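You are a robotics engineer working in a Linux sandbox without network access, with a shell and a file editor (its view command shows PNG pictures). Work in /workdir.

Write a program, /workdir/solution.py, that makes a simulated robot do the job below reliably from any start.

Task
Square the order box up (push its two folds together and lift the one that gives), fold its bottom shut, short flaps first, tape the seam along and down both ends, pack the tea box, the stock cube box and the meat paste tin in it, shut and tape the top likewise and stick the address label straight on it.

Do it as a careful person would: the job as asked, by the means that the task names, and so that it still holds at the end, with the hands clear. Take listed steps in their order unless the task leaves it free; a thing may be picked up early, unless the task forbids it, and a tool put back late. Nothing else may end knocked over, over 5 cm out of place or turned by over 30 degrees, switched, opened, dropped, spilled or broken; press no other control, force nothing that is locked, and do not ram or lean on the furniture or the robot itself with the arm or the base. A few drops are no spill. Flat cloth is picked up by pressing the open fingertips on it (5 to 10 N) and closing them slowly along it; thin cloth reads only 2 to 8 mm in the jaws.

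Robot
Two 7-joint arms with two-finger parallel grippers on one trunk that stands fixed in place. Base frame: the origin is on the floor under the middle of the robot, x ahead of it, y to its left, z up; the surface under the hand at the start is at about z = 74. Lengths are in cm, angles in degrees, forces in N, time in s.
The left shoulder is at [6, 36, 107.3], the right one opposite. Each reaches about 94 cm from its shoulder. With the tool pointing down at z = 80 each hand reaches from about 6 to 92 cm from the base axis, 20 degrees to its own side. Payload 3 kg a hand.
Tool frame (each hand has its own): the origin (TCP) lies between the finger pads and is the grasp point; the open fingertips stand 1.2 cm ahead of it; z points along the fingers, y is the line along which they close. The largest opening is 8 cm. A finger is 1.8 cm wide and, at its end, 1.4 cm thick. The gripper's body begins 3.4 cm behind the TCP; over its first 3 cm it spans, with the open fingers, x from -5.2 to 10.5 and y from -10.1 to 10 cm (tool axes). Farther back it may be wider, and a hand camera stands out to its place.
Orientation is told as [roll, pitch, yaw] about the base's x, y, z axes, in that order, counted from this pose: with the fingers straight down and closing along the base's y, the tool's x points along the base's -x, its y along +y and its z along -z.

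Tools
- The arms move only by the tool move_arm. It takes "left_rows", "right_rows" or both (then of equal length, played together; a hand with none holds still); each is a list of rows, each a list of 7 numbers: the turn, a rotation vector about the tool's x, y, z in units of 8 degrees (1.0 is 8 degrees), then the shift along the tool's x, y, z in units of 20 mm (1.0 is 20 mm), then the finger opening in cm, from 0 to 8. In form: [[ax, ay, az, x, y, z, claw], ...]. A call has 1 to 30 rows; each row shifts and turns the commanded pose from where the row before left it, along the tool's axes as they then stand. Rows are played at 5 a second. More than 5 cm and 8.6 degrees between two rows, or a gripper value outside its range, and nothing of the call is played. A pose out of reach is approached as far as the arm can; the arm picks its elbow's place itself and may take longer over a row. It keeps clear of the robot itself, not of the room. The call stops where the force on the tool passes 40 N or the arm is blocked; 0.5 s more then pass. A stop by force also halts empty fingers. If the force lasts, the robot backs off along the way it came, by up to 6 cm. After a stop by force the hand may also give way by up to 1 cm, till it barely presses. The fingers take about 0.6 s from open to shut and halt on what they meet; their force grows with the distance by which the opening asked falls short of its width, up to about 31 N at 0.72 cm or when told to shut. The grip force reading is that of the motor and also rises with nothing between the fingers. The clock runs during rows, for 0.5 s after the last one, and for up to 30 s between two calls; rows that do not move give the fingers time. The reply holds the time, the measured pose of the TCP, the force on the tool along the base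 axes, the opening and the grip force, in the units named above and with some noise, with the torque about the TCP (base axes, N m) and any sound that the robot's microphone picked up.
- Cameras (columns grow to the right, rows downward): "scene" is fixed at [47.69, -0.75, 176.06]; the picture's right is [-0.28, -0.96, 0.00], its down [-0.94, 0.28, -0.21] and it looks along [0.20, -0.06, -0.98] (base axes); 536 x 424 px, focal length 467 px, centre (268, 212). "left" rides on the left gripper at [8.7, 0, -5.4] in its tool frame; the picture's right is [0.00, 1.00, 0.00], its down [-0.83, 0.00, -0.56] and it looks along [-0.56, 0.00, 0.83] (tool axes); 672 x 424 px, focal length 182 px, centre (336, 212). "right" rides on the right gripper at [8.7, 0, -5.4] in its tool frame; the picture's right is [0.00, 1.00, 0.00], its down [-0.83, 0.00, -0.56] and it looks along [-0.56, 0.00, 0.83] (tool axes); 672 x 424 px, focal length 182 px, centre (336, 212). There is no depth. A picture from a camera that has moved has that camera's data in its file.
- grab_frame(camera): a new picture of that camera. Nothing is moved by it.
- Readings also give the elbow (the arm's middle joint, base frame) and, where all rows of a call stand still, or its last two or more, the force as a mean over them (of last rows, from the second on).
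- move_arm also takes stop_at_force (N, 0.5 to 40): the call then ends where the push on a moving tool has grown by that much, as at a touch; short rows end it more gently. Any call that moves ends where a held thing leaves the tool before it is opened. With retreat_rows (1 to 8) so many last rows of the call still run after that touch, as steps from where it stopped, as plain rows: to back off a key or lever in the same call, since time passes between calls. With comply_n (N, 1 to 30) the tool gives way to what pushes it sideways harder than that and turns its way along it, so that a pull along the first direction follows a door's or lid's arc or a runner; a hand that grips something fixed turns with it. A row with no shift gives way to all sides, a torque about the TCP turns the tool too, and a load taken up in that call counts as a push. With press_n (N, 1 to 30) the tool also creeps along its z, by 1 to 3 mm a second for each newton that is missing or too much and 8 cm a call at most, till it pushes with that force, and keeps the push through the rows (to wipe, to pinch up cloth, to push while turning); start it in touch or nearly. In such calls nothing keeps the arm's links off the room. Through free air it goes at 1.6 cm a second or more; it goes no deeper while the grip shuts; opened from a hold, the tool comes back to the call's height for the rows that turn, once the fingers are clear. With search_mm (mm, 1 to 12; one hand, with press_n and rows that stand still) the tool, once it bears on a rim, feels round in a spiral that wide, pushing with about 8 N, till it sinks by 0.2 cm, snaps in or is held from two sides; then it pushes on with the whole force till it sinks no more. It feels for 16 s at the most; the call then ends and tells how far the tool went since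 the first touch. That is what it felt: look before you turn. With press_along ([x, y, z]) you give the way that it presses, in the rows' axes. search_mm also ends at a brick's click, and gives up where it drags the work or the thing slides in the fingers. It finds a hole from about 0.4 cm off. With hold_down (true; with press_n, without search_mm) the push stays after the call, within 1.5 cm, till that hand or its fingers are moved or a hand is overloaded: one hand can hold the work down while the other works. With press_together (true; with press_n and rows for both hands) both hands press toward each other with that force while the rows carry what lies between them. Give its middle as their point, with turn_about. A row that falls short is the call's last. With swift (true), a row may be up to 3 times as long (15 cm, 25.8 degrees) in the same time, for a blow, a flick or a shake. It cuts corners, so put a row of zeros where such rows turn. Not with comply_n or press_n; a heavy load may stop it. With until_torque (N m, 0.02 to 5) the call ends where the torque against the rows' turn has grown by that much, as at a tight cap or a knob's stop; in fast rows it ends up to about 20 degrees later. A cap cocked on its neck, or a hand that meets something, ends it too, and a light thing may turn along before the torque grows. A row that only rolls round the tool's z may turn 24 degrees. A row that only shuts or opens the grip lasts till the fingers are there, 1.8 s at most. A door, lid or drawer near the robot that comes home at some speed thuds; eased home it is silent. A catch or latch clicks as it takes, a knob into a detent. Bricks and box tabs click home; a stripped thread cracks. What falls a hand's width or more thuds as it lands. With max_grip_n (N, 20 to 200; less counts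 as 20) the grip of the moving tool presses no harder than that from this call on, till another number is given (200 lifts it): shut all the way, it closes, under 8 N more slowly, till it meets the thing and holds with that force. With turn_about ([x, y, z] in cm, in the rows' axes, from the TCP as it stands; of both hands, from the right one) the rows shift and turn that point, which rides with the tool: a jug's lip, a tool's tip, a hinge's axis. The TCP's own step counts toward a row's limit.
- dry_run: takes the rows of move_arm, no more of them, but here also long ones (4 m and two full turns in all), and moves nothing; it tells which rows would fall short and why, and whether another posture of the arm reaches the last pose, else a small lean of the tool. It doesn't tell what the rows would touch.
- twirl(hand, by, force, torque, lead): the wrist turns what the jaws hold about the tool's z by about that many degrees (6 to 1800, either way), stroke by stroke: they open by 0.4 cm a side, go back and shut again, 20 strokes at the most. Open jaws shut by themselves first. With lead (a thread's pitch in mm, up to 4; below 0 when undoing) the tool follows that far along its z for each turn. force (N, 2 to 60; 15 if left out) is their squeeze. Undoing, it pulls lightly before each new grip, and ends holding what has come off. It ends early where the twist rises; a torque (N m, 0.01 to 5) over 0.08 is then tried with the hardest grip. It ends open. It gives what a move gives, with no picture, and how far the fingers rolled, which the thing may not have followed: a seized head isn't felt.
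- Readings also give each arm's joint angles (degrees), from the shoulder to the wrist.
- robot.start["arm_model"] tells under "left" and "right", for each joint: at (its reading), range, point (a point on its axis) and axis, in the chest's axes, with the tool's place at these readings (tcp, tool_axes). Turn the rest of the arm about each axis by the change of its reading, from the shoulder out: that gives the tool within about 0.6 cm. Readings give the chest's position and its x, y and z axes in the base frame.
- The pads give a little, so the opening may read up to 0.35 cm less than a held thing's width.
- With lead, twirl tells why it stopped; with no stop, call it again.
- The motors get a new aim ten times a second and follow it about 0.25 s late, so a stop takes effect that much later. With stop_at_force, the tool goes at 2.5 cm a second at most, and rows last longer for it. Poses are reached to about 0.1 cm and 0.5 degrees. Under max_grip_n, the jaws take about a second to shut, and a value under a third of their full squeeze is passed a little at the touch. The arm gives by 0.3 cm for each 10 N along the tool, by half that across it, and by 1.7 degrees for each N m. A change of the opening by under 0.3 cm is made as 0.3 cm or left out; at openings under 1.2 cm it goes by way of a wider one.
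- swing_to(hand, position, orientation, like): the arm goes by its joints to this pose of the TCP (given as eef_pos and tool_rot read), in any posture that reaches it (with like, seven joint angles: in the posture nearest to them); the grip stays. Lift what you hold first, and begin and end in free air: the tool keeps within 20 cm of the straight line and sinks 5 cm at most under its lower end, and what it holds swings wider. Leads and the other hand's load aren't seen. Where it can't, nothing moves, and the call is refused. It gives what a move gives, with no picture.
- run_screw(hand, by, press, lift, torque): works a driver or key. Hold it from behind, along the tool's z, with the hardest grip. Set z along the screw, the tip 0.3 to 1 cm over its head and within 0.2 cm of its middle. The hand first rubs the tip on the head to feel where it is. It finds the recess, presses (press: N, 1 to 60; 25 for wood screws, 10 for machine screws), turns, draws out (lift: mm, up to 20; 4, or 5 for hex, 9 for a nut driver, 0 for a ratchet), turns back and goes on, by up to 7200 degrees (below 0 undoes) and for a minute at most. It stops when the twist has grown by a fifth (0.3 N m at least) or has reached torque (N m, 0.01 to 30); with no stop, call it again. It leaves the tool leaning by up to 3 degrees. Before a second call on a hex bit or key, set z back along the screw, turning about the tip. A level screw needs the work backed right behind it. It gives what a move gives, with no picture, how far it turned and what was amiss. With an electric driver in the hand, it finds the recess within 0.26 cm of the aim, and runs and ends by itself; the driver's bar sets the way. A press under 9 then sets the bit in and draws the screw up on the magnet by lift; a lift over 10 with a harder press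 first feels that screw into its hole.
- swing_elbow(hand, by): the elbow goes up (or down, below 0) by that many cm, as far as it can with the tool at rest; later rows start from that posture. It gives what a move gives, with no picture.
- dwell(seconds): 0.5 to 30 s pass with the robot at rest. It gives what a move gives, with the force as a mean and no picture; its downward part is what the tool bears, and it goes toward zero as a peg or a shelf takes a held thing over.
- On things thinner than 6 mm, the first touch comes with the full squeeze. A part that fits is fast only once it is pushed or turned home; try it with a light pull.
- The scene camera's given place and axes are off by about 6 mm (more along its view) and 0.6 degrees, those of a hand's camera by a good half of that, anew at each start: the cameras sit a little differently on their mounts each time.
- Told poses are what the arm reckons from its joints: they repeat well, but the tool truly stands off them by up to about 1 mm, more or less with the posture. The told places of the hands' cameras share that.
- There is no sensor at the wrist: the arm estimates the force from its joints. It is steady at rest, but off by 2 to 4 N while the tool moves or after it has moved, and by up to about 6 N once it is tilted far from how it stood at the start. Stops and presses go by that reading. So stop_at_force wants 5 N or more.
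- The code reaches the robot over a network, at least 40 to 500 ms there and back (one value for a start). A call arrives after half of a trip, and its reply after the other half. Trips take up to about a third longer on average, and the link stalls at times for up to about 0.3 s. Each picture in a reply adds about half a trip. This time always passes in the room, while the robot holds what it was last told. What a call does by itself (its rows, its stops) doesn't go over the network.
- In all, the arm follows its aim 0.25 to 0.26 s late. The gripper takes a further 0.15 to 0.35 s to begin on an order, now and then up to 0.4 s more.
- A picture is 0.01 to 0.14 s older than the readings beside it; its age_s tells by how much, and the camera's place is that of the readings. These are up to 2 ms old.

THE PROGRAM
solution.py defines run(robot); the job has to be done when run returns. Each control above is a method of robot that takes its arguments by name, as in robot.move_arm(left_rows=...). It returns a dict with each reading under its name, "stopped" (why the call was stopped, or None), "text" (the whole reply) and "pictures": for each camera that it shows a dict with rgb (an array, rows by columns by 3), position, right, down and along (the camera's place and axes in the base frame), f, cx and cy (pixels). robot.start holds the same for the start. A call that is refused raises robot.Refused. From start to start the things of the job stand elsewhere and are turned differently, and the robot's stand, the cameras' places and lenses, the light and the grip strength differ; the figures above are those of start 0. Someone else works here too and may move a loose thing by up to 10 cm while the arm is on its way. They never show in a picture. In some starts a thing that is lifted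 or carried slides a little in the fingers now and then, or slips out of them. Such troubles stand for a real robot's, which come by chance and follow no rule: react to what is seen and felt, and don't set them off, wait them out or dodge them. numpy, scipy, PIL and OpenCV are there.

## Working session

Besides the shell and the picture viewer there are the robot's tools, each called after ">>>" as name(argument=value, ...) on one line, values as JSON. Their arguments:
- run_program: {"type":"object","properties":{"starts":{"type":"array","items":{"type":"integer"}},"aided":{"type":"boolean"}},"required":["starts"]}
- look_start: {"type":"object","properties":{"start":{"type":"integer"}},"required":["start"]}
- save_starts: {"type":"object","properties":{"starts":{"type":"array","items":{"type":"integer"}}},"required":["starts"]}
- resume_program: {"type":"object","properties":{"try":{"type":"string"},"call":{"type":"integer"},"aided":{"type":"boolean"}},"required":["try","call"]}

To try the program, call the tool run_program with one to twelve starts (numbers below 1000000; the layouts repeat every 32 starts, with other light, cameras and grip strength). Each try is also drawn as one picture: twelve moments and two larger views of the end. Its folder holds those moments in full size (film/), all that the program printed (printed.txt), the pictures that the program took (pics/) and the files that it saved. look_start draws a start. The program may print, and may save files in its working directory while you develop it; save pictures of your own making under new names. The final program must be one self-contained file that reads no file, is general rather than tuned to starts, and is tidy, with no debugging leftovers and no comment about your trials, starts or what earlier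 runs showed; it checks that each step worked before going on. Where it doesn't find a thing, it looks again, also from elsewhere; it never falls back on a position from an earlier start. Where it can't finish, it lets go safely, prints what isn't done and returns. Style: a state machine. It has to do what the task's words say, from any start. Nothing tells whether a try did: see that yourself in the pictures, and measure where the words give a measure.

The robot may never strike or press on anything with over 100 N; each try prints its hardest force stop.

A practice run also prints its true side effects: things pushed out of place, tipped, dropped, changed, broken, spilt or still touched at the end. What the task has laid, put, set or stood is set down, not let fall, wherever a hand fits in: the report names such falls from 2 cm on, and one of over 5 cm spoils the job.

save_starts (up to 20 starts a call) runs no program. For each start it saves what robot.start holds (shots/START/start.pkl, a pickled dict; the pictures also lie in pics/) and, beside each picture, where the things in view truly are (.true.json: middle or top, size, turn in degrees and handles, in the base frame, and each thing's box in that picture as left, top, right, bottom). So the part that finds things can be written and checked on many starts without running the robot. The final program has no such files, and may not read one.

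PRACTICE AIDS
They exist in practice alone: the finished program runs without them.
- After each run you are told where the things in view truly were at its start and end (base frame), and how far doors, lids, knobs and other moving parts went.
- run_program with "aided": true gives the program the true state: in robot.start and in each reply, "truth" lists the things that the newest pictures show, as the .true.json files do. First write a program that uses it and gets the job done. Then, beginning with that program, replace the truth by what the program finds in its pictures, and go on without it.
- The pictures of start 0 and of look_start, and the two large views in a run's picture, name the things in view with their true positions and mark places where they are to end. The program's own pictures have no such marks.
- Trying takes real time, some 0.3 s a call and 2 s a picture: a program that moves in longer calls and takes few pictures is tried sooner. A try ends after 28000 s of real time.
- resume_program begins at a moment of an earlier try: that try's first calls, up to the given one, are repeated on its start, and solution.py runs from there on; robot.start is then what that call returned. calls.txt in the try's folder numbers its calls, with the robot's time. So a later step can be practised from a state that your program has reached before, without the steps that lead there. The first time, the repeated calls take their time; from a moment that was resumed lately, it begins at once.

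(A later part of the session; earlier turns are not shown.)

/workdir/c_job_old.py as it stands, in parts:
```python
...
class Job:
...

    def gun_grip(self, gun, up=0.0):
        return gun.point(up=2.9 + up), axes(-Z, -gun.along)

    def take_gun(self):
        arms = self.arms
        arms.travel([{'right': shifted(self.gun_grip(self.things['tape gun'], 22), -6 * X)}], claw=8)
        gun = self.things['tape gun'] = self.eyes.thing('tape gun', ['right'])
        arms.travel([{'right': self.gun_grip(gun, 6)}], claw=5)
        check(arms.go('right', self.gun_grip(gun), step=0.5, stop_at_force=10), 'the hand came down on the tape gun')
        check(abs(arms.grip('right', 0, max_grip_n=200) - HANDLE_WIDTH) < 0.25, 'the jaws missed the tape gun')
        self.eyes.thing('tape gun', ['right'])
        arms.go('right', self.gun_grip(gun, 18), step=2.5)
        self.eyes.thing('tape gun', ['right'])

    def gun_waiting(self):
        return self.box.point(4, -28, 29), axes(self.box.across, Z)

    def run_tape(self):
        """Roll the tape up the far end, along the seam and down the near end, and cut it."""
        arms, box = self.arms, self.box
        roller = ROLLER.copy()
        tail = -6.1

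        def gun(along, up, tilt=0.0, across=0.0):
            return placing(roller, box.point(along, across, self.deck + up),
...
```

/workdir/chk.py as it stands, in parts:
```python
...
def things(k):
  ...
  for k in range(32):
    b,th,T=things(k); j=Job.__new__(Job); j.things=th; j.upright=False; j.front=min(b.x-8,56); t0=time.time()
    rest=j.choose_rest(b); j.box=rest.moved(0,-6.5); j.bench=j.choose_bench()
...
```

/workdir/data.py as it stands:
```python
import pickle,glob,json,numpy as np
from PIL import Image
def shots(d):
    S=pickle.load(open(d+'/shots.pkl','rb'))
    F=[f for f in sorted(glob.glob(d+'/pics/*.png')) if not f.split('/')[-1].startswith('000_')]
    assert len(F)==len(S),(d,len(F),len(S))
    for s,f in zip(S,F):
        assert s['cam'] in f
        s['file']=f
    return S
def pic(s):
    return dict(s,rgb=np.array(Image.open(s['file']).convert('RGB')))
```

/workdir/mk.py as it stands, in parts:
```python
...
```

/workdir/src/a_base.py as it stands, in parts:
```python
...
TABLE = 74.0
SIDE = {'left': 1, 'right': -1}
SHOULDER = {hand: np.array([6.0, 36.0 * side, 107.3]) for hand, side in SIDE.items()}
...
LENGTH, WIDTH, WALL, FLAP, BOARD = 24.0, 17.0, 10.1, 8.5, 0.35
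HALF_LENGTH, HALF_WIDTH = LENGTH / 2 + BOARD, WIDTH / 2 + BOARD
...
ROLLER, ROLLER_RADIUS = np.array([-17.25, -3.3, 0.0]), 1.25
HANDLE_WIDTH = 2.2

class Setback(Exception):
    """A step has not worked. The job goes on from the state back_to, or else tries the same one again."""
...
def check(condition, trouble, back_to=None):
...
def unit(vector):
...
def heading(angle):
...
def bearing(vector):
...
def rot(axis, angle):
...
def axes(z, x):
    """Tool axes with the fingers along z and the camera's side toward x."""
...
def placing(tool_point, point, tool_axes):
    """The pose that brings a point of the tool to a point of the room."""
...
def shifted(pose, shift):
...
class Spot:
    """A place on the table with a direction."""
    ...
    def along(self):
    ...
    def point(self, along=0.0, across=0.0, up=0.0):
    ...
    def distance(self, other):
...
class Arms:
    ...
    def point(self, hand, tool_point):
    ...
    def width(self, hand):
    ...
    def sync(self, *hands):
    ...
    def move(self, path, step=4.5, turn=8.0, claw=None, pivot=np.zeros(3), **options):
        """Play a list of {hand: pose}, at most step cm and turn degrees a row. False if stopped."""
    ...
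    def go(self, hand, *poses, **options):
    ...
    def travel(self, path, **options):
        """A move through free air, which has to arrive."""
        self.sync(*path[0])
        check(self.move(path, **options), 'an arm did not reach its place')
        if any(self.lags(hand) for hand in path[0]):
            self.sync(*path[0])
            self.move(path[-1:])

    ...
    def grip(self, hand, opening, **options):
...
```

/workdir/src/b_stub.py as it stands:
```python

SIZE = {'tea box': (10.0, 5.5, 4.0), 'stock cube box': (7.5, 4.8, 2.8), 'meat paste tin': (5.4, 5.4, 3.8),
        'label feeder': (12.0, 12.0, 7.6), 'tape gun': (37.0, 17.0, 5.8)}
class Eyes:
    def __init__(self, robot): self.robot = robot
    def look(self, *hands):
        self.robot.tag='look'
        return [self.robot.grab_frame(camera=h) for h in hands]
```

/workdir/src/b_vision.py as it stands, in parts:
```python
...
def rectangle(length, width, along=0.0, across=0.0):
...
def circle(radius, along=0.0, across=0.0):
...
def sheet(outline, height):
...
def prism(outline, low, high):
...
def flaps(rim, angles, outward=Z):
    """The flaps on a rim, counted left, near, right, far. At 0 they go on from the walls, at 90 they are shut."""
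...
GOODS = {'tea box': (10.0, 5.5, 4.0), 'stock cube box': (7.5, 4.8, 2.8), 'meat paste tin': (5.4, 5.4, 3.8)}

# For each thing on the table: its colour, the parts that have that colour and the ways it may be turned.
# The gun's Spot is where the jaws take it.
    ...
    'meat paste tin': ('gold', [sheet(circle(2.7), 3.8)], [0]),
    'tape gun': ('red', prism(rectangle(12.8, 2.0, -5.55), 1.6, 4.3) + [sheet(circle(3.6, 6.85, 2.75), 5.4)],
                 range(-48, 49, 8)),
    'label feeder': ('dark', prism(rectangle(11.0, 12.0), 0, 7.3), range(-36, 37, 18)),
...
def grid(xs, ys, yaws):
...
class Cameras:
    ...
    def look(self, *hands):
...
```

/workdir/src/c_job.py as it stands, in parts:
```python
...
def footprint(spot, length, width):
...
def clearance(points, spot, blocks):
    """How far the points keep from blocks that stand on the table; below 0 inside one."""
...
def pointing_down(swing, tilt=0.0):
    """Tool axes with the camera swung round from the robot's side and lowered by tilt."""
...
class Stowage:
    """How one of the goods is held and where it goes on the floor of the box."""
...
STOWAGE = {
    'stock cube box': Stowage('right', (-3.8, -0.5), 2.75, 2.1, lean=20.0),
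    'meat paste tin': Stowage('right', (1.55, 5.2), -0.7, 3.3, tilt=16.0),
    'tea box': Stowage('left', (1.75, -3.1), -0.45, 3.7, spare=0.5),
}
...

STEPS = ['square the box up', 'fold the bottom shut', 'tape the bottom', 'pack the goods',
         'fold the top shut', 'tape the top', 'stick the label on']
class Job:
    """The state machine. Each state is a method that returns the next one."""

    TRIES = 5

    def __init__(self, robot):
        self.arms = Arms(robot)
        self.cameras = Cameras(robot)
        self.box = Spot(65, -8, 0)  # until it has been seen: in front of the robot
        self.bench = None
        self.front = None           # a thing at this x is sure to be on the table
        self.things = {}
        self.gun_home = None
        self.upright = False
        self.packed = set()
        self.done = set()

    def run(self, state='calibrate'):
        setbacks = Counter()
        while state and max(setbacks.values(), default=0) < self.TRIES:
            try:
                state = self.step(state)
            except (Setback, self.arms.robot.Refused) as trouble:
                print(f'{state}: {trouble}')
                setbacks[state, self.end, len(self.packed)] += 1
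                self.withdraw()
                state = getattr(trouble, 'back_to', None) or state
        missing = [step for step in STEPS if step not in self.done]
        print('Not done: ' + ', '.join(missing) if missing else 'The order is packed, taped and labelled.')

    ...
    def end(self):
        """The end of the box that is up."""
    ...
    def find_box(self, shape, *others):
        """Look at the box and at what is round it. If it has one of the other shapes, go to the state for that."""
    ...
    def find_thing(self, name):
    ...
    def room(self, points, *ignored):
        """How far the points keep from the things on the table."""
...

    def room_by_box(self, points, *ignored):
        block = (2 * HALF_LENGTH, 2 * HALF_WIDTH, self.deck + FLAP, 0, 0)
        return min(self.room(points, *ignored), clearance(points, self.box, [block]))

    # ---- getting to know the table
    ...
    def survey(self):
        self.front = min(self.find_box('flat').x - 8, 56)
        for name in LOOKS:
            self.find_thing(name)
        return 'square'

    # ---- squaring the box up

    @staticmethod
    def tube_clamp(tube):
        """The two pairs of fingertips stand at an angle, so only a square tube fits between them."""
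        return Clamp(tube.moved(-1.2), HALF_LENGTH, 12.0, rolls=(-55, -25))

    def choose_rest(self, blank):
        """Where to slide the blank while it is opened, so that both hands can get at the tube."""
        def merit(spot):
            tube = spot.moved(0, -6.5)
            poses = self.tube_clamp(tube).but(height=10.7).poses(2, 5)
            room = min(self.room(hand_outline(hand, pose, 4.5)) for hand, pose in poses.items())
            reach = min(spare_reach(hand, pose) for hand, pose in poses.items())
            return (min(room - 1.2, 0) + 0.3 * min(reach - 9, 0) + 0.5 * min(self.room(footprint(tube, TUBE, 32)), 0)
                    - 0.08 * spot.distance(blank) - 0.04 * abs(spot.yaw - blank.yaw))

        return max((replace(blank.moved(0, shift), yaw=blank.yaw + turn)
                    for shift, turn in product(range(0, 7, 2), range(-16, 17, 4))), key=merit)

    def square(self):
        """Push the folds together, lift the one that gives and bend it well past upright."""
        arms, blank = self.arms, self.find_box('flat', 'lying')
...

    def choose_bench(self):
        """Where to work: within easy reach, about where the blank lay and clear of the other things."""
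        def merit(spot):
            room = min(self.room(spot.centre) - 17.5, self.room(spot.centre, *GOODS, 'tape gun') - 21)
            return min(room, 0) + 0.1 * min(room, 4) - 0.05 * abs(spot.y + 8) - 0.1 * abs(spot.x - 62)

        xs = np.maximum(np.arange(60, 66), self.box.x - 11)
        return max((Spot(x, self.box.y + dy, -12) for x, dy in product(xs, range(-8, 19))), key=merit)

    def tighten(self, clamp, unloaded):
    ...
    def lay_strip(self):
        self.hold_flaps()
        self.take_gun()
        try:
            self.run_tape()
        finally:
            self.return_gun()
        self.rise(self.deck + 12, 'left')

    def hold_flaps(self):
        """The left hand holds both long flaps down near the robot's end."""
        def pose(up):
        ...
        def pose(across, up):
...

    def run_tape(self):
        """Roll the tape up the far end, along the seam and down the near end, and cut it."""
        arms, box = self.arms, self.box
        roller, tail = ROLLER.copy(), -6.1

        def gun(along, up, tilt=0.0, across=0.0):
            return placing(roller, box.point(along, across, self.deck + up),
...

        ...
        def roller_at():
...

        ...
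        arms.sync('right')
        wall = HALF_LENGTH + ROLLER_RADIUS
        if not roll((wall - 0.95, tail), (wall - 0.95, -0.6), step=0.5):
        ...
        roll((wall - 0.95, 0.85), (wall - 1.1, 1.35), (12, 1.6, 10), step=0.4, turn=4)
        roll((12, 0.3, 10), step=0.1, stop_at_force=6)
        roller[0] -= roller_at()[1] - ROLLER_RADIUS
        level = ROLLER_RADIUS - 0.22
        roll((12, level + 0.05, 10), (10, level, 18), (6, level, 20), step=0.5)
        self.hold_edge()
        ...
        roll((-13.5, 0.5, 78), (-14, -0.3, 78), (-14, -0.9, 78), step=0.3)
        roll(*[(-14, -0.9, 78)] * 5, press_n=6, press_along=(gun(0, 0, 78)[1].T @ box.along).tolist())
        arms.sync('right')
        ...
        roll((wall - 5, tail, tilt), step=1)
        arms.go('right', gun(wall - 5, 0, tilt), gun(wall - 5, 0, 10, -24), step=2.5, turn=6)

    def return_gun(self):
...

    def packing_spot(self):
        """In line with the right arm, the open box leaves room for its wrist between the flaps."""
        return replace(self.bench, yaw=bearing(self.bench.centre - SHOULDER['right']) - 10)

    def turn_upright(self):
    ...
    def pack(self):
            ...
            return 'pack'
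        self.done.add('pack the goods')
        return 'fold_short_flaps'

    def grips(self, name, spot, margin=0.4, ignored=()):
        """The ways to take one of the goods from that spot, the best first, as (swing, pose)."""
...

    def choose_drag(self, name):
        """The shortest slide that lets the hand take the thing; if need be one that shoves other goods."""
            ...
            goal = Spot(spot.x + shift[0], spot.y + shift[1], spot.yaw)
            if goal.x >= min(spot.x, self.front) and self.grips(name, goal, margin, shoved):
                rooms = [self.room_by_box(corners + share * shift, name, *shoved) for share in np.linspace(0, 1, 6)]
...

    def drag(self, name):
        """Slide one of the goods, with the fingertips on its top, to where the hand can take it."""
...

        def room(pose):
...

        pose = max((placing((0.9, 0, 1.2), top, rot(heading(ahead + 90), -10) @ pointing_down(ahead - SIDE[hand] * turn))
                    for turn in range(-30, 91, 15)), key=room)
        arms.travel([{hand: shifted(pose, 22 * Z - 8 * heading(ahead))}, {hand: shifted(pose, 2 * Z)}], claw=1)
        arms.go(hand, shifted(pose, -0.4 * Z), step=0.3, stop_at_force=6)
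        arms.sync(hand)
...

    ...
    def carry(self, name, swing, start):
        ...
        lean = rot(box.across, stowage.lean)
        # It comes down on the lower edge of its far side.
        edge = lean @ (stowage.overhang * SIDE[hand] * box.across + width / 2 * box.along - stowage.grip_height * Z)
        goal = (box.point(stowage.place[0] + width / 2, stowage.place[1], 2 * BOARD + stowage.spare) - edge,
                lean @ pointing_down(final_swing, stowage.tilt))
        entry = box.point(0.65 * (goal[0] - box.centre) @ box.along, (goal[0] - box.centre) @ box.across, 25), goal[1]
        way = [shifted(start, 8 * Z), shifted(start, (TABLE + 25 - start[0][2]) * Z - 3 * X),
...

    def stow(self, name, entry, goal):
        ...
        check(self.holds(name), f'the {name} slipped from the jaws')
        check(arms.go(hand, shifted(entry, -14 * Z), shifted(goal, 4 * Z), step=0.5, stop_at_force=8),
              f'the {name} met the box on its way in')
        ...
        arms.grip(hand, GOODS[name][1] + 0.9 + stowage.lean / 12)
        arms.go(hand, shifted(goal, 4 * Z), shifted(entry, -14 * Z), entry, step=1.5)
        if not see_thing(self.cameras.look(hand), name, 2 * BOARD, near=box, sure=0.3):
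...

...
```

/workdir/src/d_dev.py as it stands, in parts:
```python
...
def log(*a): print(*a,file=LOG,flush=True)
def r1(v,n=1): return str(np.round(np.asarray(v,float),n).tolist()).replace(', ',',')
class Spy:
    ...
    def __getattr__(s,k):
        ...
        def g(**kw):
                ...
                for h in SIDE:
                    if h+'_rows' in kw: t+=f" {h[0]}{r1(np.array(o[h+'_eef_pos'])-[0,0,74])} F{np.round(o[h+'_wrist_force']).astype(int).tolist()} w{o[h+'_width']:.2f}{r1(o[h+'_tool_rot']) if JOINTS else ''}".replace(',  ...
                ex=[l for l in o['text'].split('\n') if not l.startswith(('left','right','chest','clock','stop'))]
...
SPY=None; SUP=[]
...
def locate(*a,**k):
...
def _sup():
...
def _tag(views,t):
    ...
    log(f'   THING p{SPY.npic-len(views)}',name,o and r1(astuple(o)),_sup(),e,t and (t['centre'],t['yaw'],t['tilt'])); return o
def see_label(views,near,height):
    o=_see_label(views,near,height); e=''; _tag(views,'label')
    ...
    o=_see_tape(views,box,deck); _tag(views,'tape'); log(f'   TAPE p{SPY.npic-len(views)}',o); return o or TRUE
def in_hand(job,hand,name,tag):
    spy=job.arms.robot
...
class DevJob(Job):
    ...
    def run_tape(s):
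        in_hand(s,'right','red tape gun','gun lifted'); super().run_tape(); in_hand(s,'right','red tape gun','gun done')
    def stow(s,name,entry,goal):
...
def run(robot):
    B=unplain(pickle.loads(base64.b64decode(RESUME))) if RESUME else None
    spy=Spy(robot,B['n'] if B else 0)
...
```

```bash
cd /workdir
python - <<'EOF'
p='/workdir/src/c_job.py'; s=open(p).read()
def rep(a,b):
    global s
    assert s.count(a)==1,(s.count(a),a); s=s.replace(a,b)
rep("""Stowage('right', (-3.8, -0.5), 2.75, 2.1, lean=20.0)""","""Stowage('right', (-3.8, -0.1), 2.3, 2.1, lean=20.0)""")
rep("""(1.55, 5.2), -0.7""","""(1.45, 5.2), -0.7""")
rep("""(1.75, -3.1), -0.45, 3.7, spare=0.5)""","""(2.05, -3.1), -0.45, 3.7, lean=-8.0, spare=0.7)""")
rep("    TRIES = 5\n","    VISITS = 7  # to one state, at one stage of the job\n")
rep("""        setbacks = Counter()
        while state and max(setbacks.values(), default=0) < self.TRIES:
            try:""","""        visits = Counter()
        while state and visits[state, self.end, len(self.packed)] < self.VISITS:
            visits[state, self.end, len(self.packed)] += 1
            try:""")
rep("""                setbacks[state, self.end, len(self.packed)] += 1
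""","")
rep("""        self.bench = None
        self.front = None           # a thing at this x is sure to be on the table
""","""        self.blank = None           # where it lay flat: that much of the table is free
        self.bench = None           # where it is worked on
""")
rep("""        self.gun_home = None
""","""        self.gun_home = None
        self.gun_slip = NO_SLIP     # how the gun has shifted and turned in the jaws
""")
rep("""        self.front = min(self.find_box('flat').x - 8, 56)
""","""        self.blank = self.find_box('flat')
""")
rep("min(spot.x, self.front)","min(spot.x, self.blank.x - 8, 56)")
rep("""STEPS = [""","""NO_SLIP = np.zeros(3), np.eye(3)

STEPS = [""")
# gun
rep("""        self.hold_flaps()
        self.take_gun()
        try:
            self.run_tape()
""","""        self.take_gun()
        try:
            self.present_gun()
            self.hold_flaps()
            self.run_tape()
""")
rep("""    @staticmethod
    def gun_grip(gun, up=0.0):
        return gun.point(up=2.9 + up), axes(-Z, -gun.along)

    def gun_waiting(self):
        return self.box.point(4, -28, 29), axes(self.box.across, Z)

    def holds_gun(self):
        return abs(self.arms.width('right') - HANDLE_WIDTH) < 0.4

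    def take_gun(self):
        arms = self.arms
""","""    def gun_grip(self, gun, up=0.0):
        shift, turn = self.gun_slip
        return placing(shift, gun.point(up=HANDLE_HEIGHT + up), axes(-Z, -gun.along) @ turn.T)

    def gun_waiting(self):
        return self.box.point(4, -28, 29), axes(self.box.across, Z)

    @property
    def roller(self):
        shift, turn = self.gun_slip
        return shift + turn @ ROLLER

    def gun_pose(self, along, up, tilt=0.0, across=0.0):
        \"\"\"The roller at that place from the middle of the box's upper end, the gun tilted toward the robot.\"\"\"
        box = self.box
        return placing(self.roller, box.point(along, across, self.deck + up),
                       rot(box.across, -tilt) @ axes(box.across, Z) @ self.gun_slip[1].T)

    def holds_gun(self):
        return abs(self.arms.width('right') - HANDLE_WIDTH) < 0.4

    def take_gun(self):
        arms, self.gun_slip = self.arms, NO_SLIP
""")
a=s.index("    def run_tape(self):"); b=s.index("        wall = HALF_LENGTH + ROLLER_RADIUS")
s=s[:a]+'''    def present_gun(self):
        """Hang the gun beyond the far end. Its weight can turn it in the jaws, so the left hand looks how it sits."""
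        arms = self.arms
        check(self.holds_gun(), 'the tape gun slipped from the jaws')
        arms.travel([{'right': pose} for pose in (self.gun_waiting(), self.gun_pose(16.5, -2, 0, -15),
                                                  self.gun_pose(16.5, -2))], step=2.5, turn=6)
        arms.travel([{'left': (self.box.point(-6, 4, self.deck + 29), pointing_down(self.box.yaw, 45))}])
        self.gun_slip = see_gun_slip(self.cameras.look('left'), arms.pose('right')) or NO_SLIP

    def run_tape(self):
        """Roll the tape up the far end, along the seam and down the near end, and cut it."""
        arms, box, tail = self.arms, self.box, -6.1

        def roll(*points, **options):
            """Whether tape was heard coming off the roll."""
            arms.go('right', *[self.gun_pose(*point) for point in points], pivot=self.roller, **options)
            check(arms.width('right') > 1, 'the tape gun slipped from the jaws')
            return 'rip' in arms.heard

        def roller_at():
            offset = arms.point('right', self.roller) - box.point(up=self.deck)
            return offset @ box.along, offset[2]

        roll((15.5, tail), step=1.5, turn=4)
        arms.sync('right')
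'''+s[b:]
rep("""        roller[0] -= roller_at()[1] - ROLLER_RADIUS
""","""        shift, turn = self.gun_slip
        self.gun_slip = shift - turn @ X * (roller_at()[1] - ROLLER_RADIUS), turn
""")
rep("(gun(0, 0, 78)[1].T","(self.gun_pose(0, 0, 78)[1].T")
rep("""        arms.go('right', gun(wall - 5, 0, tilt), gun(wall - 5, 0, 10, -24), step=2.5, turn=6)
""","""        roll((wall - 5, 0, tilt), (wall - 5, 0, 10, -24), step=2.5, turn=6)
""")
# packing
rep("""    def packing_spot(self):
        \"\"\"In line with the right arm, the open box leaves room for its wrist between the flaps.\"\"\"
        return replace(self.bench, yaw=bearing(self.bench.centre - SHOULDER['right']) - 10)
""","""    def packing_spot(self, bench=None):
        \"\"\"In line with the right arm, the open box leaves room for its wrist between the flaps.\"\"\"
        bench = bench or self.bench
        return replace(bench, yaw=bearing(bench.centre - SHOULDER['right']) - 10)
""")
rep("""        self.find_thing(name)
        for _ in range(3):
            if self.grips(name, self.things[name]):
                break
            self.drag(name)
            self.find_box('open')
            self.find_thing(name)
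""","""        if not self.grips(name, self.find_thing(name)):
            self.make_room(name)
            return 'pack'
""")
rep("""        self.done.add('pack the goods')
""","""        self.done.add('pack the goods')
        self.bench = self.choose_bench()
""")
rep("""        xs = np.maximum(np.arange(60, 66), self.box.x - 11)
        return max((Spot(x, self.box.y + dy, -12) for x, dy in product(xs, range(-8, 19))), key=merit)
""","""        return max(self.benches(), key=merit)
""")
rep("""    def choose_bench(self):
        \"\"\"Where to work: within easy reach, about where the blank lay and clear of the other things.\"\"\"
""","""    def benches(self):
        \"\"\"Places for the box: within easy reach and about where the blank lay.\"\"\"
        xs = np.maximum(np.arange(60, 66), self.blank.x - 11)
        return [Spot(x, self.blank.y + dy, -12) for x, dy in product(xs, range(-12, 13))]

    def choose_bench(self):
""")
rep("""    def room_by_box(self, points, *ignored):
        block = (2 * HALF_LENGTH, 2 * HALF_WIDTH, self.deck + FLAP, 0, 0)
        return min(self.room(points, *ignored), clearance(points, self.box, [block]))
""","""    def room_by_box(self, points, *ignored):
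        return min(self.room(points, *ignored), clearance(points, self.box, [OPEN_BOX]))
""")
rep("NO_SLIP = np","OPEN_BOX = (2 * HALF_LENGTH, 2 * HALF_WIDTH, WALL + 2 * BOARD + FLAP, 0, 0)\nNO_SLIP = np")
rep("""    def choose_drag(self, name):""","""    def make_room(self, name):
        \"\"\"The hand cannot take the thing where it is. Move the box if that is too near, else the thing.\"\"\"
        def gap(bench):
            return min(clearance(self.things[name].centre, self.packing_spot(bench), [OPEN_BOX]), 15)

        def is_free(bench):
            return self.room(footprint(self.packing_spot(bench), *OPEN_BOX[:2])) > 1

        best = max(filter(is_free, self.benches()), key=lambda bench: gap(bench) - 0.1 * bench.distance(self.bench),
                   default=self.bench)
        if gap(self.bench) < 12 and gap(best) > gap(self.bench) + 2.5:
            self.bench = best
        else:
            self.drag(name)

    def choose_drag(self, name):""")
rep("""                    for turn in range(-30, 91, 15)), key=room)
        arms.travel([{hand: shifted(pose, 22 * Z - 8 * heading(ahead))}, {hand: shifted(pose, 2 * Z)}], claw=1)
""","""                    for turn in range(-90, 91, 15)), key=room)
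        check(room(pose) > -0.5, f'there is no room to slide the {name}')
        arms.travel([{hand: shifted(pose, 22 * Z - 8 * heading(ahead))}, {hand: shifted(pose, 22 * Z)},
                     {hand: shifted(pose, 2 * Z)}], claw=1)
""")
rep("""        # It comes down on the lower edge of its far side.
        edge = lean @ (stowage.overhang * SIDE[hand] * box.across + width / 2 * box.along - stowage.grip_height * Z)
        goal = (box.point(stowage.place[0] + width / 2, stowage.place[1], 2 * BOARD + stowage.spare) - edge,
                lean @ pointing_down(final_swing, stowage.tilt))
""","""        # It comes down on the lower edge of the side that it leans to.
        edge = np.sign(stowage.lean) * width / 2 * box.along
        goal = (box.point(*stowage.place, 2 * BOARD + stowage.spare) + edge
                - lean @ (edge + stowage.overhang * SIDE[hand] * box.across - stowage.grip_height * Z),
                lean @ pointing_down(final_swing, stowage.tilt))
""")
a=s.index("        check(arms.go(hand, shifted(entry, -14 * Z), shifted(goal, 4 * Z)"); b=s.index("        arms.go(hand, shifted(goal, 4 * Z), shifted(entry")
s=s[:a]+'''        outward = -np.sign(stowage.lean) * box.along if stowage.lean else box.across
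        check(arms.go(hand, shifted(entry, -14 * Z), shifted(goal, 4 * Z), step=0.5, stop_at_force=8),
              f'the {name} met the box on its way in')
        # If it lands on a neighbour, it is tried a little farther out.
        for out in (0.4, 0.8):
            if arms.go(hand, shifted(goal, out * outward + 3 * Z), shifted(goal, out * outward + 1.2 * Z),
                       step=0.3, stop_at_force=6):
                arms.go(hand, shifted(goal, (out - 0.4) * outward), step=0.3, stop_at_force=6)
                break
        arms.grip(hand, GOODS[name][1] + 0.9 + max(stowage.lean, 0) / 12)
'''+s[b:]
open(p,'w').write(s)

p='/workdir/src/a_base.py'; s=open(p).read()
rep("HANDLE_WIDTH = 2.2","HANDLE_WIDTH, HANDLE_HEIGHT = 2.2, 2.9")
rep("""check(self.move(path, **options), 'an arm did not reach its place')""","""check(self.move(path, **options), self.reading['stopped'] or 'an arm did not reach its place')""")
open(p,'w').write(s)

p='/workdir/src/b_vision.py'; s=open(p).read()
rep("def see_label(",'''def see_gun_slip(views, pose):
    """How the gun has shifted and turned in the jaws of the hand at that pose, in its tool frame, or None."""
    # It can only move in the plane of the pads, so that plane takes the table's place.
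    plane = pose[1][:, (0, 2, 1)] * (-1, 1, 1)
    for view in views:
        view.position, view.axes = (view.position - pose[0]) @ plane + TABLE * Z, plane.T @ view.axes
    handle = [(face - HANDLE_HEIGHT * Z)[:, (0, 2, 1)] * (1, -1, 1) for face in HANDLE]
    spot, support = locate(views, 'red', lambda: handle, grid((-1, 0, 1), (-1, 0, 1), range(-20, 25, 4)))
    return (np.array([-spot.x, 0, spot.y]), rot(Y, spot.yaw)) if support.max() > 0.5 else None


def see_label(''')
rep("""    'tape gun': ('red', prism(rectangle(12.8, 2.0, -5.55), 1.6, 4.3) + [sheet(circle(3.6, 6.85, 2.75), 5.4)],
                 range(-48, 49, 8)),""","""    'tape gun': ('red', HANDLE + [sheet(circle(3.6, 6.85, 2.75), 5.4)], range(-48, 49, 8)),""")
rep("# For each thing on the table","HANDLE = prism(rectangle(12.8, 2.0, -5.55), 1.6, 4.3)\n\n# For each thing on the table")
open(p,'w').write(s)

p='/workdir/src/d_dev.py'; s=open(p).read()
rep("def in_hand(",'''_see_gun_slip=see_gun_slip
def see_gun_slip(views,pose):
    o=_see_gun_slip(views,pose); _tag(views,'slip'); t=SPY.truth.get('red tape gun'); e=''
    if t:
        c,h=[(np.array(q)-pose[0])@pose[1] for q in (t['centre'],t['handles'][0])]; d=unit((h-c)*(1,0,1)); e=f"true {r1(h*(1,0,1)-6.1*d)} {np.degrees(np.arctan2(-d[2],d[0])):.1f}"
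    log(f'   SLIP p{SPY.npic-1}',o and (r1(o[0]),round(np.degrees(np.arctan2(o[1][0,2],o[1][0,0])),1)),_sup(),e); return o
def in_hand(''')
rep("in_hand(s,'right','red tape gun','gun lifted'); super().run_tape(); in_hand(s,'right','red tape gun','gun done')","super().run_tape(); in_hand(s,'right','red tape gun','gun done')")
rep(""" w{o[h+'_width']:.2f}""",""" w{o[h+'_width']:.2f}{' g%.0f'%o[h+'_grasp_force'] if o[h+'_grasp_force']>8 else ''}""")
open(p,'w').write(s)
p='/workdir/chk.py'; s=open(p).read()
s=s.replace("j.front=min(b.x-8,56);","j.blank=b;")
open(p,'w').write(s)
EOF
sed -i 's/^    B=unplain(pickle.loads(base64.b64decode(RESUME))) if RESUME else None/&\n    if B: B["job"].setdefault("blank",Spot(B["job"]["front"]+8,B["job"]["bench"].y,0) if "front" in B["job"] else None)/' src/d_dev.py
python chk.py | grep -E "NONE|^(12|15|16) "; python mk.py -r 064_start16 99 --stop turn_upright
```

```text
12 [57, -21, 5] sh0 t0 cr3.5 reach15 room2.7 bench[62, -14] 22 ok ok tea [-2, 0] 0s
15 [74, -4, 0] sh2 t0 cr-1.5 reach11 room1.6 bench[62, -8] 22 stoc[-6, 2] ok tea [-10, -6] 0s
16 [73, -22, 15] sh6 t-16 cr5.6 reach9 room1.4 bench[63, -10] 18 stoc[12, -6] ok ok 0s
/workdir/runs/064_start16 99
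```

>>> resume_program(try="064_start16", call=99, aided=true)

```text
start 16: the program ran to its end; ended at 232 s after 33 calls; force stops 0; side effects: order box back bottom is still touched; order box front bottom is still touched; picture: runs/065_start16/film.png
truly, at the start (base frame, cm): order box middle [70.5, -13.4, 74.2], turned -75.0 degrees; tea box middle [56.9, 13.1, 76.0], turned 18.0 degrees; order box inside top [66.2, -14.6, 82.8], turned -75.0 degrees; stock cube box middle [50.0, -26.9, 75.4], turned -180.0 degrees; meat paste tin middle [51.2, -36.1, 75.9], turned -25.0 degrees; address label middle [80.0, 16.4, 81.5], turned -90.0 degrees; order box back bottom flap middle [65.8, -32.3, 75.2], turned to 0.0 degrees (shut 90.0, open 0.0); order box back wall middle [74.8, -29.9, 75.2], turned to 178.0 degrees (shut 90.0, open 0.0); order box front bottom flap middle [61.4, -15.8, 74.2], turned to 0.0 degrees (shut 90.0, open 0.0); order box left bottom flap middle [60.9, -12.3, 74.9], turned to 0.0 degrees (shut 90.0, open 0.0); order box back top flap middle [83.9, -27.5, 75.2], turned to 0.0 degrees (shut 90.0, open 0.0); order box left wall middle [69.6, -10.0, 74.9], turned to 2.0 degrees (shut 90.0, open 0.0); red tape gun middle [71.7, -57.3, 76.9], turned -2.0 degrees; order box front top flap middle [79.6, -11.1, 74.2], turned to 0.0 degrees (shut 90.0, open 0.0); order box left top flap middle [78.3, -7.8, 74.9], turned to 0.0 degrees (shut 90.0, open 0.0); label feeder middle [82.6, 16.4, 77.7], turned -90.0 degrees
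truly, at the end (base frame, cm): order box middle [59.9, -15.9, 87.6], turned -12.0 degrees; stock cube box middle [50.0, -26.9, 75.4], turned -180.0 degrees; meat paste tin middle [51.2, -36.1, 75.9], turned -25.0 degrees; address label middle [80.0, 16.4, 81.5], turned -90.0 degrees; order box left wall middle [50.0, -5.0, 87.6], turned to 87.7 degrees (shut 90.0, open 0.0); order box front bottom flap middle [60.7, -11.7, 92.7], turned to 90.4 degrees (shut 90.0, open 0.0); order box back bottom flap middle [63.2, -3.3, 92.7], turned to 90.4 degrees (shut 90.0, open 0.0); order box right bottom flap middle [69.7, -8.9, 91.8], turned to 96.4 degrees (shut 90.0, open 0.0); order box left top flap middle [50.0, -5.0, 78.7], turned to -0.0 degrees (shut 90.0, open 0.0); order box front top flap middle [59.9, -15.9, 78.3], turned to 0.7 degrees (shut 90.0, open 0.0); red tape gun middle [71.5, -57.3, 76.9], turned -2.0 degrees; order box right top flap middle [73.9, -10.0, 78.7], turned to -0.0 degrees (shut 90.0, open 0.0); tin case middle [102.5, -55.0, 80.5], turned -93.0 degrees; label feeder middle [82.6, 16.4, 77.7], turned -90.0 degrees; red tray middle [72.5, -96.5, 76.5], turned -90.0 degrees
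truly, parts that move: order box back bottom flap turns from 90 (shut) to 0 (open) degrees: 0 at the start, 0 to 90.4 on the way, 90.4 at the end; order box back wall turns from 90 (shut) to 0 (open) degrees: 178 at the start, 45.9 to 178 on the way, 92.3 at the end; order box front bottom flap turns from 90 (shut) to 0 (open) degrees: 0 at the start, 0 to 90.4 on the way, 90.4 at the end; order box left bottom flap turns from 90 (shut) to 0 (open) degrees: 0 at the start, 0 to 162.4 on the way, 95.5 at the end; order box back top flap turns from 90 (shut) to 0 (open) degrees: 0 at the start, -0.4 to 1.5 on the way, 1 at the end; order box left wall turns from 90 (shut) to 0 (open) degrees: 2 at the start, 2 to 134.1 on the way, 87.7 at the end; order box front top flap turns from 90 (shut) to 0 (open) degrees: 0 at the start, -0.5 to 1 on the way, 0.7 at the end; order box left top flap turns from 90 (shut) to 0 (open) degrees: 0 at the start, 0 to 0 on the way, -0 at the end
SETBACK tape the tape did not take on the far end
```

```bash
cd /workdir; grep -v things runs/065_start16/log.txt | cut -c1-170 | tail -28; python mont.py runs/065_start16 6 1 1.4
```

```text
   THING p4 tape gun [68.6,-59.0,-1.9] [0.99] err[0.2,0.0,0.1] ([71.7, -57.3, 76.9], -2.0, 0)
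108 t179 r[66.6,-59.0,14.8] F[0,-2,0] w7.99  
   THING p5 tape gun [68.4,-59.0,-1.7] [0.88] err[0.0,0.1,0.3] ([71.7, -57.3, 76.9], -2.0, 0)
110 t180 r[68.4,-58.9,9.0] F[0,-1,2] w5.00  
111 t183 r[68.4,-58.9,2.9] F[0,-2,1] w5.00  
112 t185 r[68.4,-58.9,2.9] F[0,-2,1] w2.19 g20  
113 t187 r[68.3,-58.9,20.9] F[1,0,-4] w2.19 g20  
114 t194 r[78.5,-26.2,34.2] F[-5,1,-5] w2.19 g20  
115 t197 r[81.5,-11.5,34.3] F[-3,1,-4] w2.19 g20  
116 t198 l[57.0,-2.2,48.0] F[1,-1,0] w7.99  
   SLIP p6 ('[-0.3,0.0,0.2]', np.float64(19.2)) [0.76] true [-0.2,0.0,-0.0] 18.0
118 t200 l[54.7,-5.9,30.2] F[1,-1,1] w7.99  
119 t203 l[54.8,-5.9,20.6] F[1,-1,12] w7.86  
120 t204 l[54.8,-5.9,20.4] F[1,-1,13] w7.83  
121 t205 l[54.8,-6.0,20.3] F[0,-1,20] w7.83  
122 t206 l[54.8,-6.0,20.3] F[-1,-1,20] w7.83  
123 t207 l[54.8,-6.0,20.3] F[-1,0,23] w7.83  
124 t209 r[80.5,-11.4,30.4] F[-3,2,-2] w2.19 g20  
125 t213 r[77.9,-10.7,35.9] F[0,-1,-4] w2.21 g20  
126 t216 r[77.5,-25.9,35.9] F[-3,0,-4] w2.19 g20  
127 t223 r[67.4,-56.9,21.9] F[-2,0,-2] w2.19 g20  
128 t224 r[68.0,-59.0,21.1] F[-1,1,-1] w2.19 g20  
129 t226 r[68.1,-58.9,6.1] F[-1,1,-4] w2.19 g20  
130 t229 r[68.0,-58.9,3.0] F[-1,0,-1] w2.19 g20  
131 t230 r[68.0,-58.9,3.0] F[0,1,3] w5.00  
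132 t232 r[67.9,-58.9,24.0] F[-1,1,1] w5.00  
SETBACK the tape did not take on the far end
END bbf90 fbf90 lbf96 lw88 rbf96 ([59.9, -15.9, 87.6], -12.0, 90)
```

View /workdir/v/a.png

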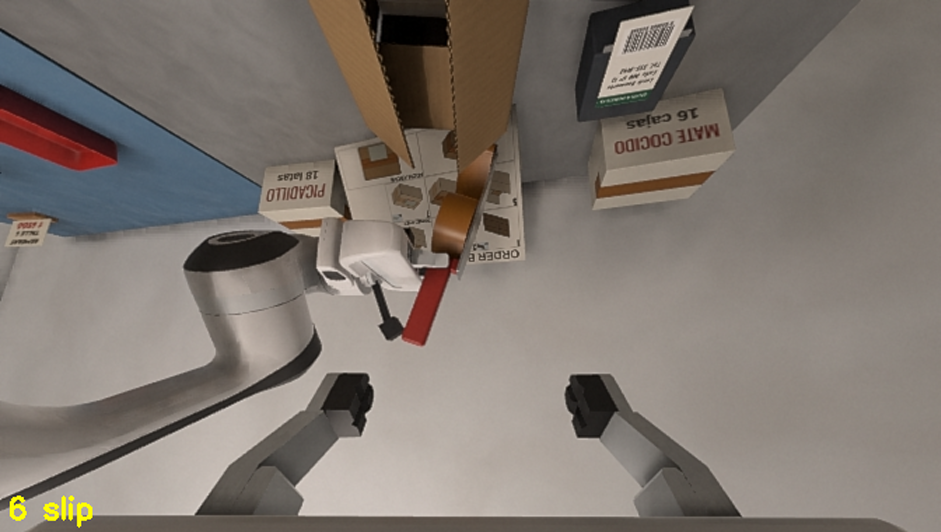

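```bash
cd /workdir; for k in 29 5 3; do grep -A5 "gun lifted" runs/064_start$k/log.txt | grep -v HELD | cut -c1-110 | grep -v "^--" | awk 'NR%5==1||NR%5==2||NR%5==3' ; done; grep -A28 "gun lifted" runs/064_start29/log.txt | head -29 | cut -c1-120
```

```text
119 t247 r[72.8,-30.9,33.1] F[0,2,-2] w2.21  
120 t250 r[80.3,-14.4,30.2] F[1,2,-1] w2.21  
121 t251 r[80.3,-14.2,30.0] F[0,2,0] w2.21  
311 t694 r[74.7,-29.3,26.4] F[-1,3,-1] w2.21  
312 t697 r[80.3,-13.5,21.9] F[0,2,0] w2.21  
313 t701 r[77.7,-13.1,27.3] F[7,1,-1] w2.23  heard: rip, snap, rip, rip
125 t226 r[75.0,-28.5,33.6] F[3,-2,-6] w2.20  
126 t229 r[80.7,-13.0,30.1] F[5,-1,-6] w2.20  
127 t233 r[78.0,-12.2,35.6] F[8,-4,-6] w2.21  heard: rip, rip
364 t709 r[76.8,-26.6,25.8] F[4,-3,-6] w2.20  
365 t711 r[80.1,-11.9,21.7] F[3,-1,-6] w2.20  
366 t715 r[77.5,-11.3,27.3] F[10,-2,-7] w2.22  heard: rip, snap, rip, rip
119 t222 r[77.4,-30.1,34.3] F[0,1,-2] w2.21  
120 t224 r[80.7,-15.5,30.3] F[0,0,-2] w2.21  
121 t226 r[80.7,-15.5,30.0] F[0,0,-2] w2.21  
   HELD p42 gun lifted [-3.3,1.7,0.0] ['[6.1,-0.0,-0.0]'] 9.0 0
119 t247 r[72.8,-30.9,33.1] F[0,2,-2] w2.21  
120 t250 r[80.3,-14.4,30.2] F[1,2,-1] w2.21  
121 t251 r[80.3,-14.2,30.0] F[0,2,0] w2.21  
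122 t255 r[77.7,-13.7,35.5] F[4,0,-2] w2.21  heard: rip, rip
123 t258 r[74.0,-12.7,38.0] F[0,2,0] w2.21  heard: rip
124 t260 r[74.0,-12.7,37.8] F[2,2,3] w2.21 TOUCH 
125 t264 r[65.2,-10.4,37.6] F[1,1,8] w2.21  heard: rip
   HELD p43 gun mid [-3.3,1.7,-0.0] ['[6.0,-0.1,-0.0]'] -15.0 90
127 t268 l[60.4,15.4,28.3] F[1,0,2] w8.00  
128 t273 l[66.0,-2.3,21.5] F[2,0,2] w6.00  
129 t275 l[66.1,-2.3,20.3] F[3,1,6] w6.00  
130 t276 l[66.1,-2.3,20.3] F[2,1,12] w6.00  
131 t277 l[66.2,-2.3,20.3] F[2,1,18] w6.00  
132 t279 l[66.2,-2.3,20.3] F[2,1,20] w6.00  
133 t284 r[49.7,-6.5,37.6] F[1,2,6] w2.21  heard: rip, rip, rip, rip
134 t288 r[34.4,-2.8,26.8] F[1,3,8] w2.19  heard: rip
135 t291 r[32.7,-2.4,25.1] F[0,4,0] w2.21  
136 t293 r[33.0,-2.4,25.0] F[-5,3,1] w2.21  heard: rip
137 t296 r[33.3,-2.6,19.6] F[-5,3,0] w2.21  heard: rip
138 t299 r[39.3,-4.1,27.3] F[-1,2,-1] w2.21  
139 t301 r[40.5,-4.4,28.2] F[-3,3,0] w2.21  heard: snap
140 t303 r[35.7,-3.3,28.2] F[1,3,0] w2.21  
141 t307 r[38.7,-28.7,36.8] F[0,1,0] w2.21  
   HELD p44 gun done [-3.4,1.7,-0.0] ['[5.9,0.0,0.0]'] -14.0 90
143 t314 r[73.0,-53.5,22.6] F[0,1,-4] w2.21  
144 t316 r[75.0,-55.8,21.5] F[1,-1,-5] w2.21  
145 t318 r[75.0,-55.6,6.0] F[0,-2,-2] w2.21  
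146 t322 r[75.0,-55.6,3.0] F[1,1,-3] w2.21 TOUCH 
```

```bash
cd /workdir; cat > ed.py <<'EOF'
class F:
    def __init__(s,n): s.p='/workdir/src/'+{'a':'a_base','b':'b_vision','c':'c_job','d':'d_dev'}[n]+'.py'; s.s=open(s.p).read()
    def rep(s,a,b):
        assert s.s.count(a)==1,(s.s.count(a),a); s.s=s.s.replace(a,b); open(s.p,'w').write(s.s)
    def span(s,a,b,new):
        assert s.s.count(a)==1,(s.s.count(a),a); i=s.s.index(a); j=s.s.index(b,i); s.s=s.s[:i]+new+s.s[j:]; open(s.p,'w').write(s.s)
A,B,C,D=map(F,'abcd')
EOF
python - <<'EOF'
from ed import *
C.span("        roll((15.5, tail), step=1.5, turn=4)","        roll((12, 0.3, 10), step=0.1","""        # A weak grip lets the gun give way, so the roller is pressed on until the tape is heard to take.
        for wall in HALF_LENGTH + ROLLER_RADIUS - np.array([1.1, 1.5, 1.9, 2.3]):
            roll((15, tail + 1.5), (15, tail), step=1, turn=4)
            if roll((wall, tail), (wall, tail + 1.5), step=0.4):
                break
        else:
            roll((15.5, tail), (15.5, 0), (15.5, 0, 0, -15), step=2)
            raise Setback('the tape did not take on the far end')
        roll((wall, -0.6), step=0.5)
        roll((wall, 0.85), (wall - 0.15, 1.35), (12, 1.6, 10), step=0.4, turn=4)
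""")
EOF
python mk.py -r 064_start16 99 --stop turn_upright
```

```text
/workdir/runs/064_start16 99
```

>>> resume_program(try="064_start16", call=99, aided=true)

```text
start 16: the program ran to its end; ended at 297 s after 61 calls; force stops 0; side effects: none; picture: runs/066_start16/film.png
truly, at the start (base frame, cm): order box middle [70.5, -13.4, 74.2], turned -75.0 degrees; tea box middle [56.9, 13.1, 76.0], turned 18.0 degrees; order box inside top [66.2, -14.6, 82.8], turned -75.0 degrees; stock cube box middle [50.0, -26.9, 75.4], turned -180.0 degrees; meat paste tin middle [51.2, -36.1, 75.9], turned -25.0 degrees; address label middle [80.0, 16.4, 81.5], turned -90.0 degrees; order box back bottom flap middle [65.8, -32.3, 75.2], turned to 0.0 degrees (shut 90.0, open 0.0); order box back wall middle [74.8, -29.9, 75.2], turned to 178.0 degrees (shut 90.0, open 0.0); order box front bottom flap middle [61.4, -15.8, 74.2], turned to 0.0 degrees (shut 90.0, open 0.0); order box left bottom flap middle [60.9, -12.3, 74.9], turned to 0.0 degrees (shut 90.0, open 0.0); order box back top flap middle [83.9, -27.5, 75.2], turned to 0.0 degrees (shut 90.0, open 0.0); order box left wall middle [69.6, -10.0, 74.9], turned to 2.0 degrees (shut 90.0, open 0.0); red tape gun middle [71.7, -57.3, 76.9], turned -2.0 degrees; order box front top flap middle [79.6, -11.1, 74.2], turned to 0.0 degrees (shut 90.0, open 0.0); order box left top flap middle [78.3, -7.8, 74.9], turned to 0.0 degrees (shut 90.0, open 0.0); label feeder middle [82.6, 16.4, 77.7], turned -90.0 degrees
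truly, at the end (base frame, cm): order box middle [60.0, -16.0, 87.6], turned -11.0 degrees; tea box middle [56.9, 13.1, 76.0], turned 18.0 degrees; order box inside top [61.7, -7.5, 92.1], turned -11.0 degrees; stock cube box middle [50.0, -26.9, 75.4], turned -180.0 degrees; meat paste tin middle [51.2, -36.1, 75.9], turned -25.0 degrees; address label middle [80.0, 16.4, 81.5], turned -90.0 degrees; order box front bottom flap middle [60.8, -11.8, 92.7], turned to 90.2 degrees (shut 90.0, open 0.0); order box left bottom flap middle [54.3, -6.2, 92.0], turned to 93.9 degrees (shut 90.0, open 0.0); order box back bottom flap middle [63.2, -3.4, 92.7], turned to 90.3 degrees (shut 90.0, open 0.0); order box left wall middle [50.1, -5.1, 87.6], turned to 87.7 degrees (shut 90.0, open 0.0); order box back wall middle [64.1, 0.8, 87.6], turned to 92.3 degrees (shut 90.0, open 0.0); order box front top flap middle [60.0, -16.0, 78.3], turned to 0.9 degrees (shut 90.0, open 0.0); order box left top flap middle [50.1, -5.1, 78.7], turned to -0.0 degrees (shut 90.0, open 0.0); order box back top flap middle [64.1, 0.8, 78.3], turned to 0.5 degrees (shut 90.0, open 0.0)
truly, parts that move: order box back bottom flap turns from 90 (shut) to 0 (open) degrees: 0 at the start, 0 to 90.4 on the way, 90.3 at the end; order box back wall turns from 90 (shut) to 0 (open) degrees: 178 at the start, 92.3 to 178 on the way, 92.3 at the end; order box front bottom flap turns from 90 (shut) to 0 (open) degrees: 0 at the start, 0 to 90.4 on the way, 90.2 at the end; order box left bottom flap turns from 90 (shut) to 0 (open) degrees: 0 at the start, 0 to 96.3 on the way, 93.9 at the end; order box back top flap turns from 90 (shut) to 0 (open) degrees: 0 at the start, 0 to 0.9 on the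 way, 0.5 at the end; order box left wall turns from 90 (shut) to 0 (open) degrees: 2 at the start, 2 to 87.7 on the way, 87.7 at the end; order box front top flap turns from 90 (shut) to 0 (open) degrees: 0 at the start, 0 to 1.1 on the way, 0.9 at the end; order box left top flap turns from 90 (shut) to 0 (open) degrees: 0 at the start, 0 to 0 on the way, -0 at the end
```

```bash
cd /workdir; grep -v things runs/066_start16/log.txt | cut -c1-150 | awk '/SLIP/{f=1} f' | grep -v " l\["
```

```text
   SLIP p6 ('[-0.3,0.0,0.4]', np.float64(19.4)) [0.78] true [-0.3,0.0,0.1] 18.3
124 t210 r[79.9,-11.3,30.4] F[-3,1,-3] w2.19 g20  
125 t212 r[77.6,-10.9,32.0] F[0,-2,-4] w2.24 g20  heard: rip
126 t215 r[77.6,-10.9,36.0] F[-1,0,-5] w2.27 g20  heard: rip
127 t217 r[74.0,-10.0,38.4] F[-3,0,-4] w2.19 g20  
128 t219 r[73.9,-10.1,38.2] F[-2,0,1] w2.19 g20 TOUCH heard: rip
129 t223 r[65.1,-8.3,37.9] F[-3,1,3] w2.19 g20  heard: rip
   HELD p7 gun mid [-3.5,1.7,1.2] ['[5.4,-0.1,-1.8]'] -14.0 89
137 t240 r[49.5,-5.2,37.9] F[0,0,6] w2.19 g20  heard: rip, rip, rip, rip
138 t243 r[33.8,-2.0,26.5] F[-6,2,3] w2.21 g20  heard: rip
139 t246 r[32.1,-1.6,24.8] F[-4,2,-1] w2.19 g20  
140 t248 r[32.2,-1.6,24.8] F[-4,2,-3] w2.19 g20  
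141 t251 r[32.5,-1.4,19.7] F[-8,3,-1] w2.21 g20  heard: rip
142 t254 r[38.8,-2.9,27.6] F[-5,2,-4] w2.24 g20  
143 t255 r[40.0,-3.1,28.4] F[-6,1,-4] w2.24 g20  heard: snap
144 t256 r[35.2,-2.2,28.4] F[-3,1,-4] w2.24 g20  
145 t262 r[39.4,-27.6,37.0] F[-4,-1,-3] w2.19 g20  
   HELD p8 gun done [-3.4,1.8,1.2] ['[5.5,0.0,-1.6]'] -20.0 89
147 t269 r[66.8,-56.1,22.5] F[-1,1,-3] w2.19 g20  
148 t270 r[67.8,-59.2,21.5] F[-1,1,-3] w2.19 g20  
149 t272 r[68.0,-58.9,6.1] F[-1,-2,-2] w2.19 g20  
150 t275 r[68.0,-58.9,3.0] F[0,0,1] w2.19 g20  
151 t277 r[67.9,-58.9,3.0] F[1,-1,3] w5.00  
152 t279 r[67.9,-58.9,23.9] F[0,2,1] w5.00  
== inspect_tape call 153 t280
155 swing left [5, -24, 22, 140, 0, 45, 26]
156 swing right [4, -33, 5, 148, 0, 45, 9]
   BOX p9 shut -> shut[62.2,-7.4,-11.5] [0.84,0.91][0.76,0.87] err[0.1,0.2,0.2] bbf90 fbf90 lbf94 lw88 rbf94 ([60.0, -16.0, 87.6], -11.0, 90)
   TAPE p11 True
== turn_upright call 160 t295
END bbf90 fbf90 lbf94 lw88 rbf94 ([60.0, -16.0, 87.6], -11.0, 90)
```

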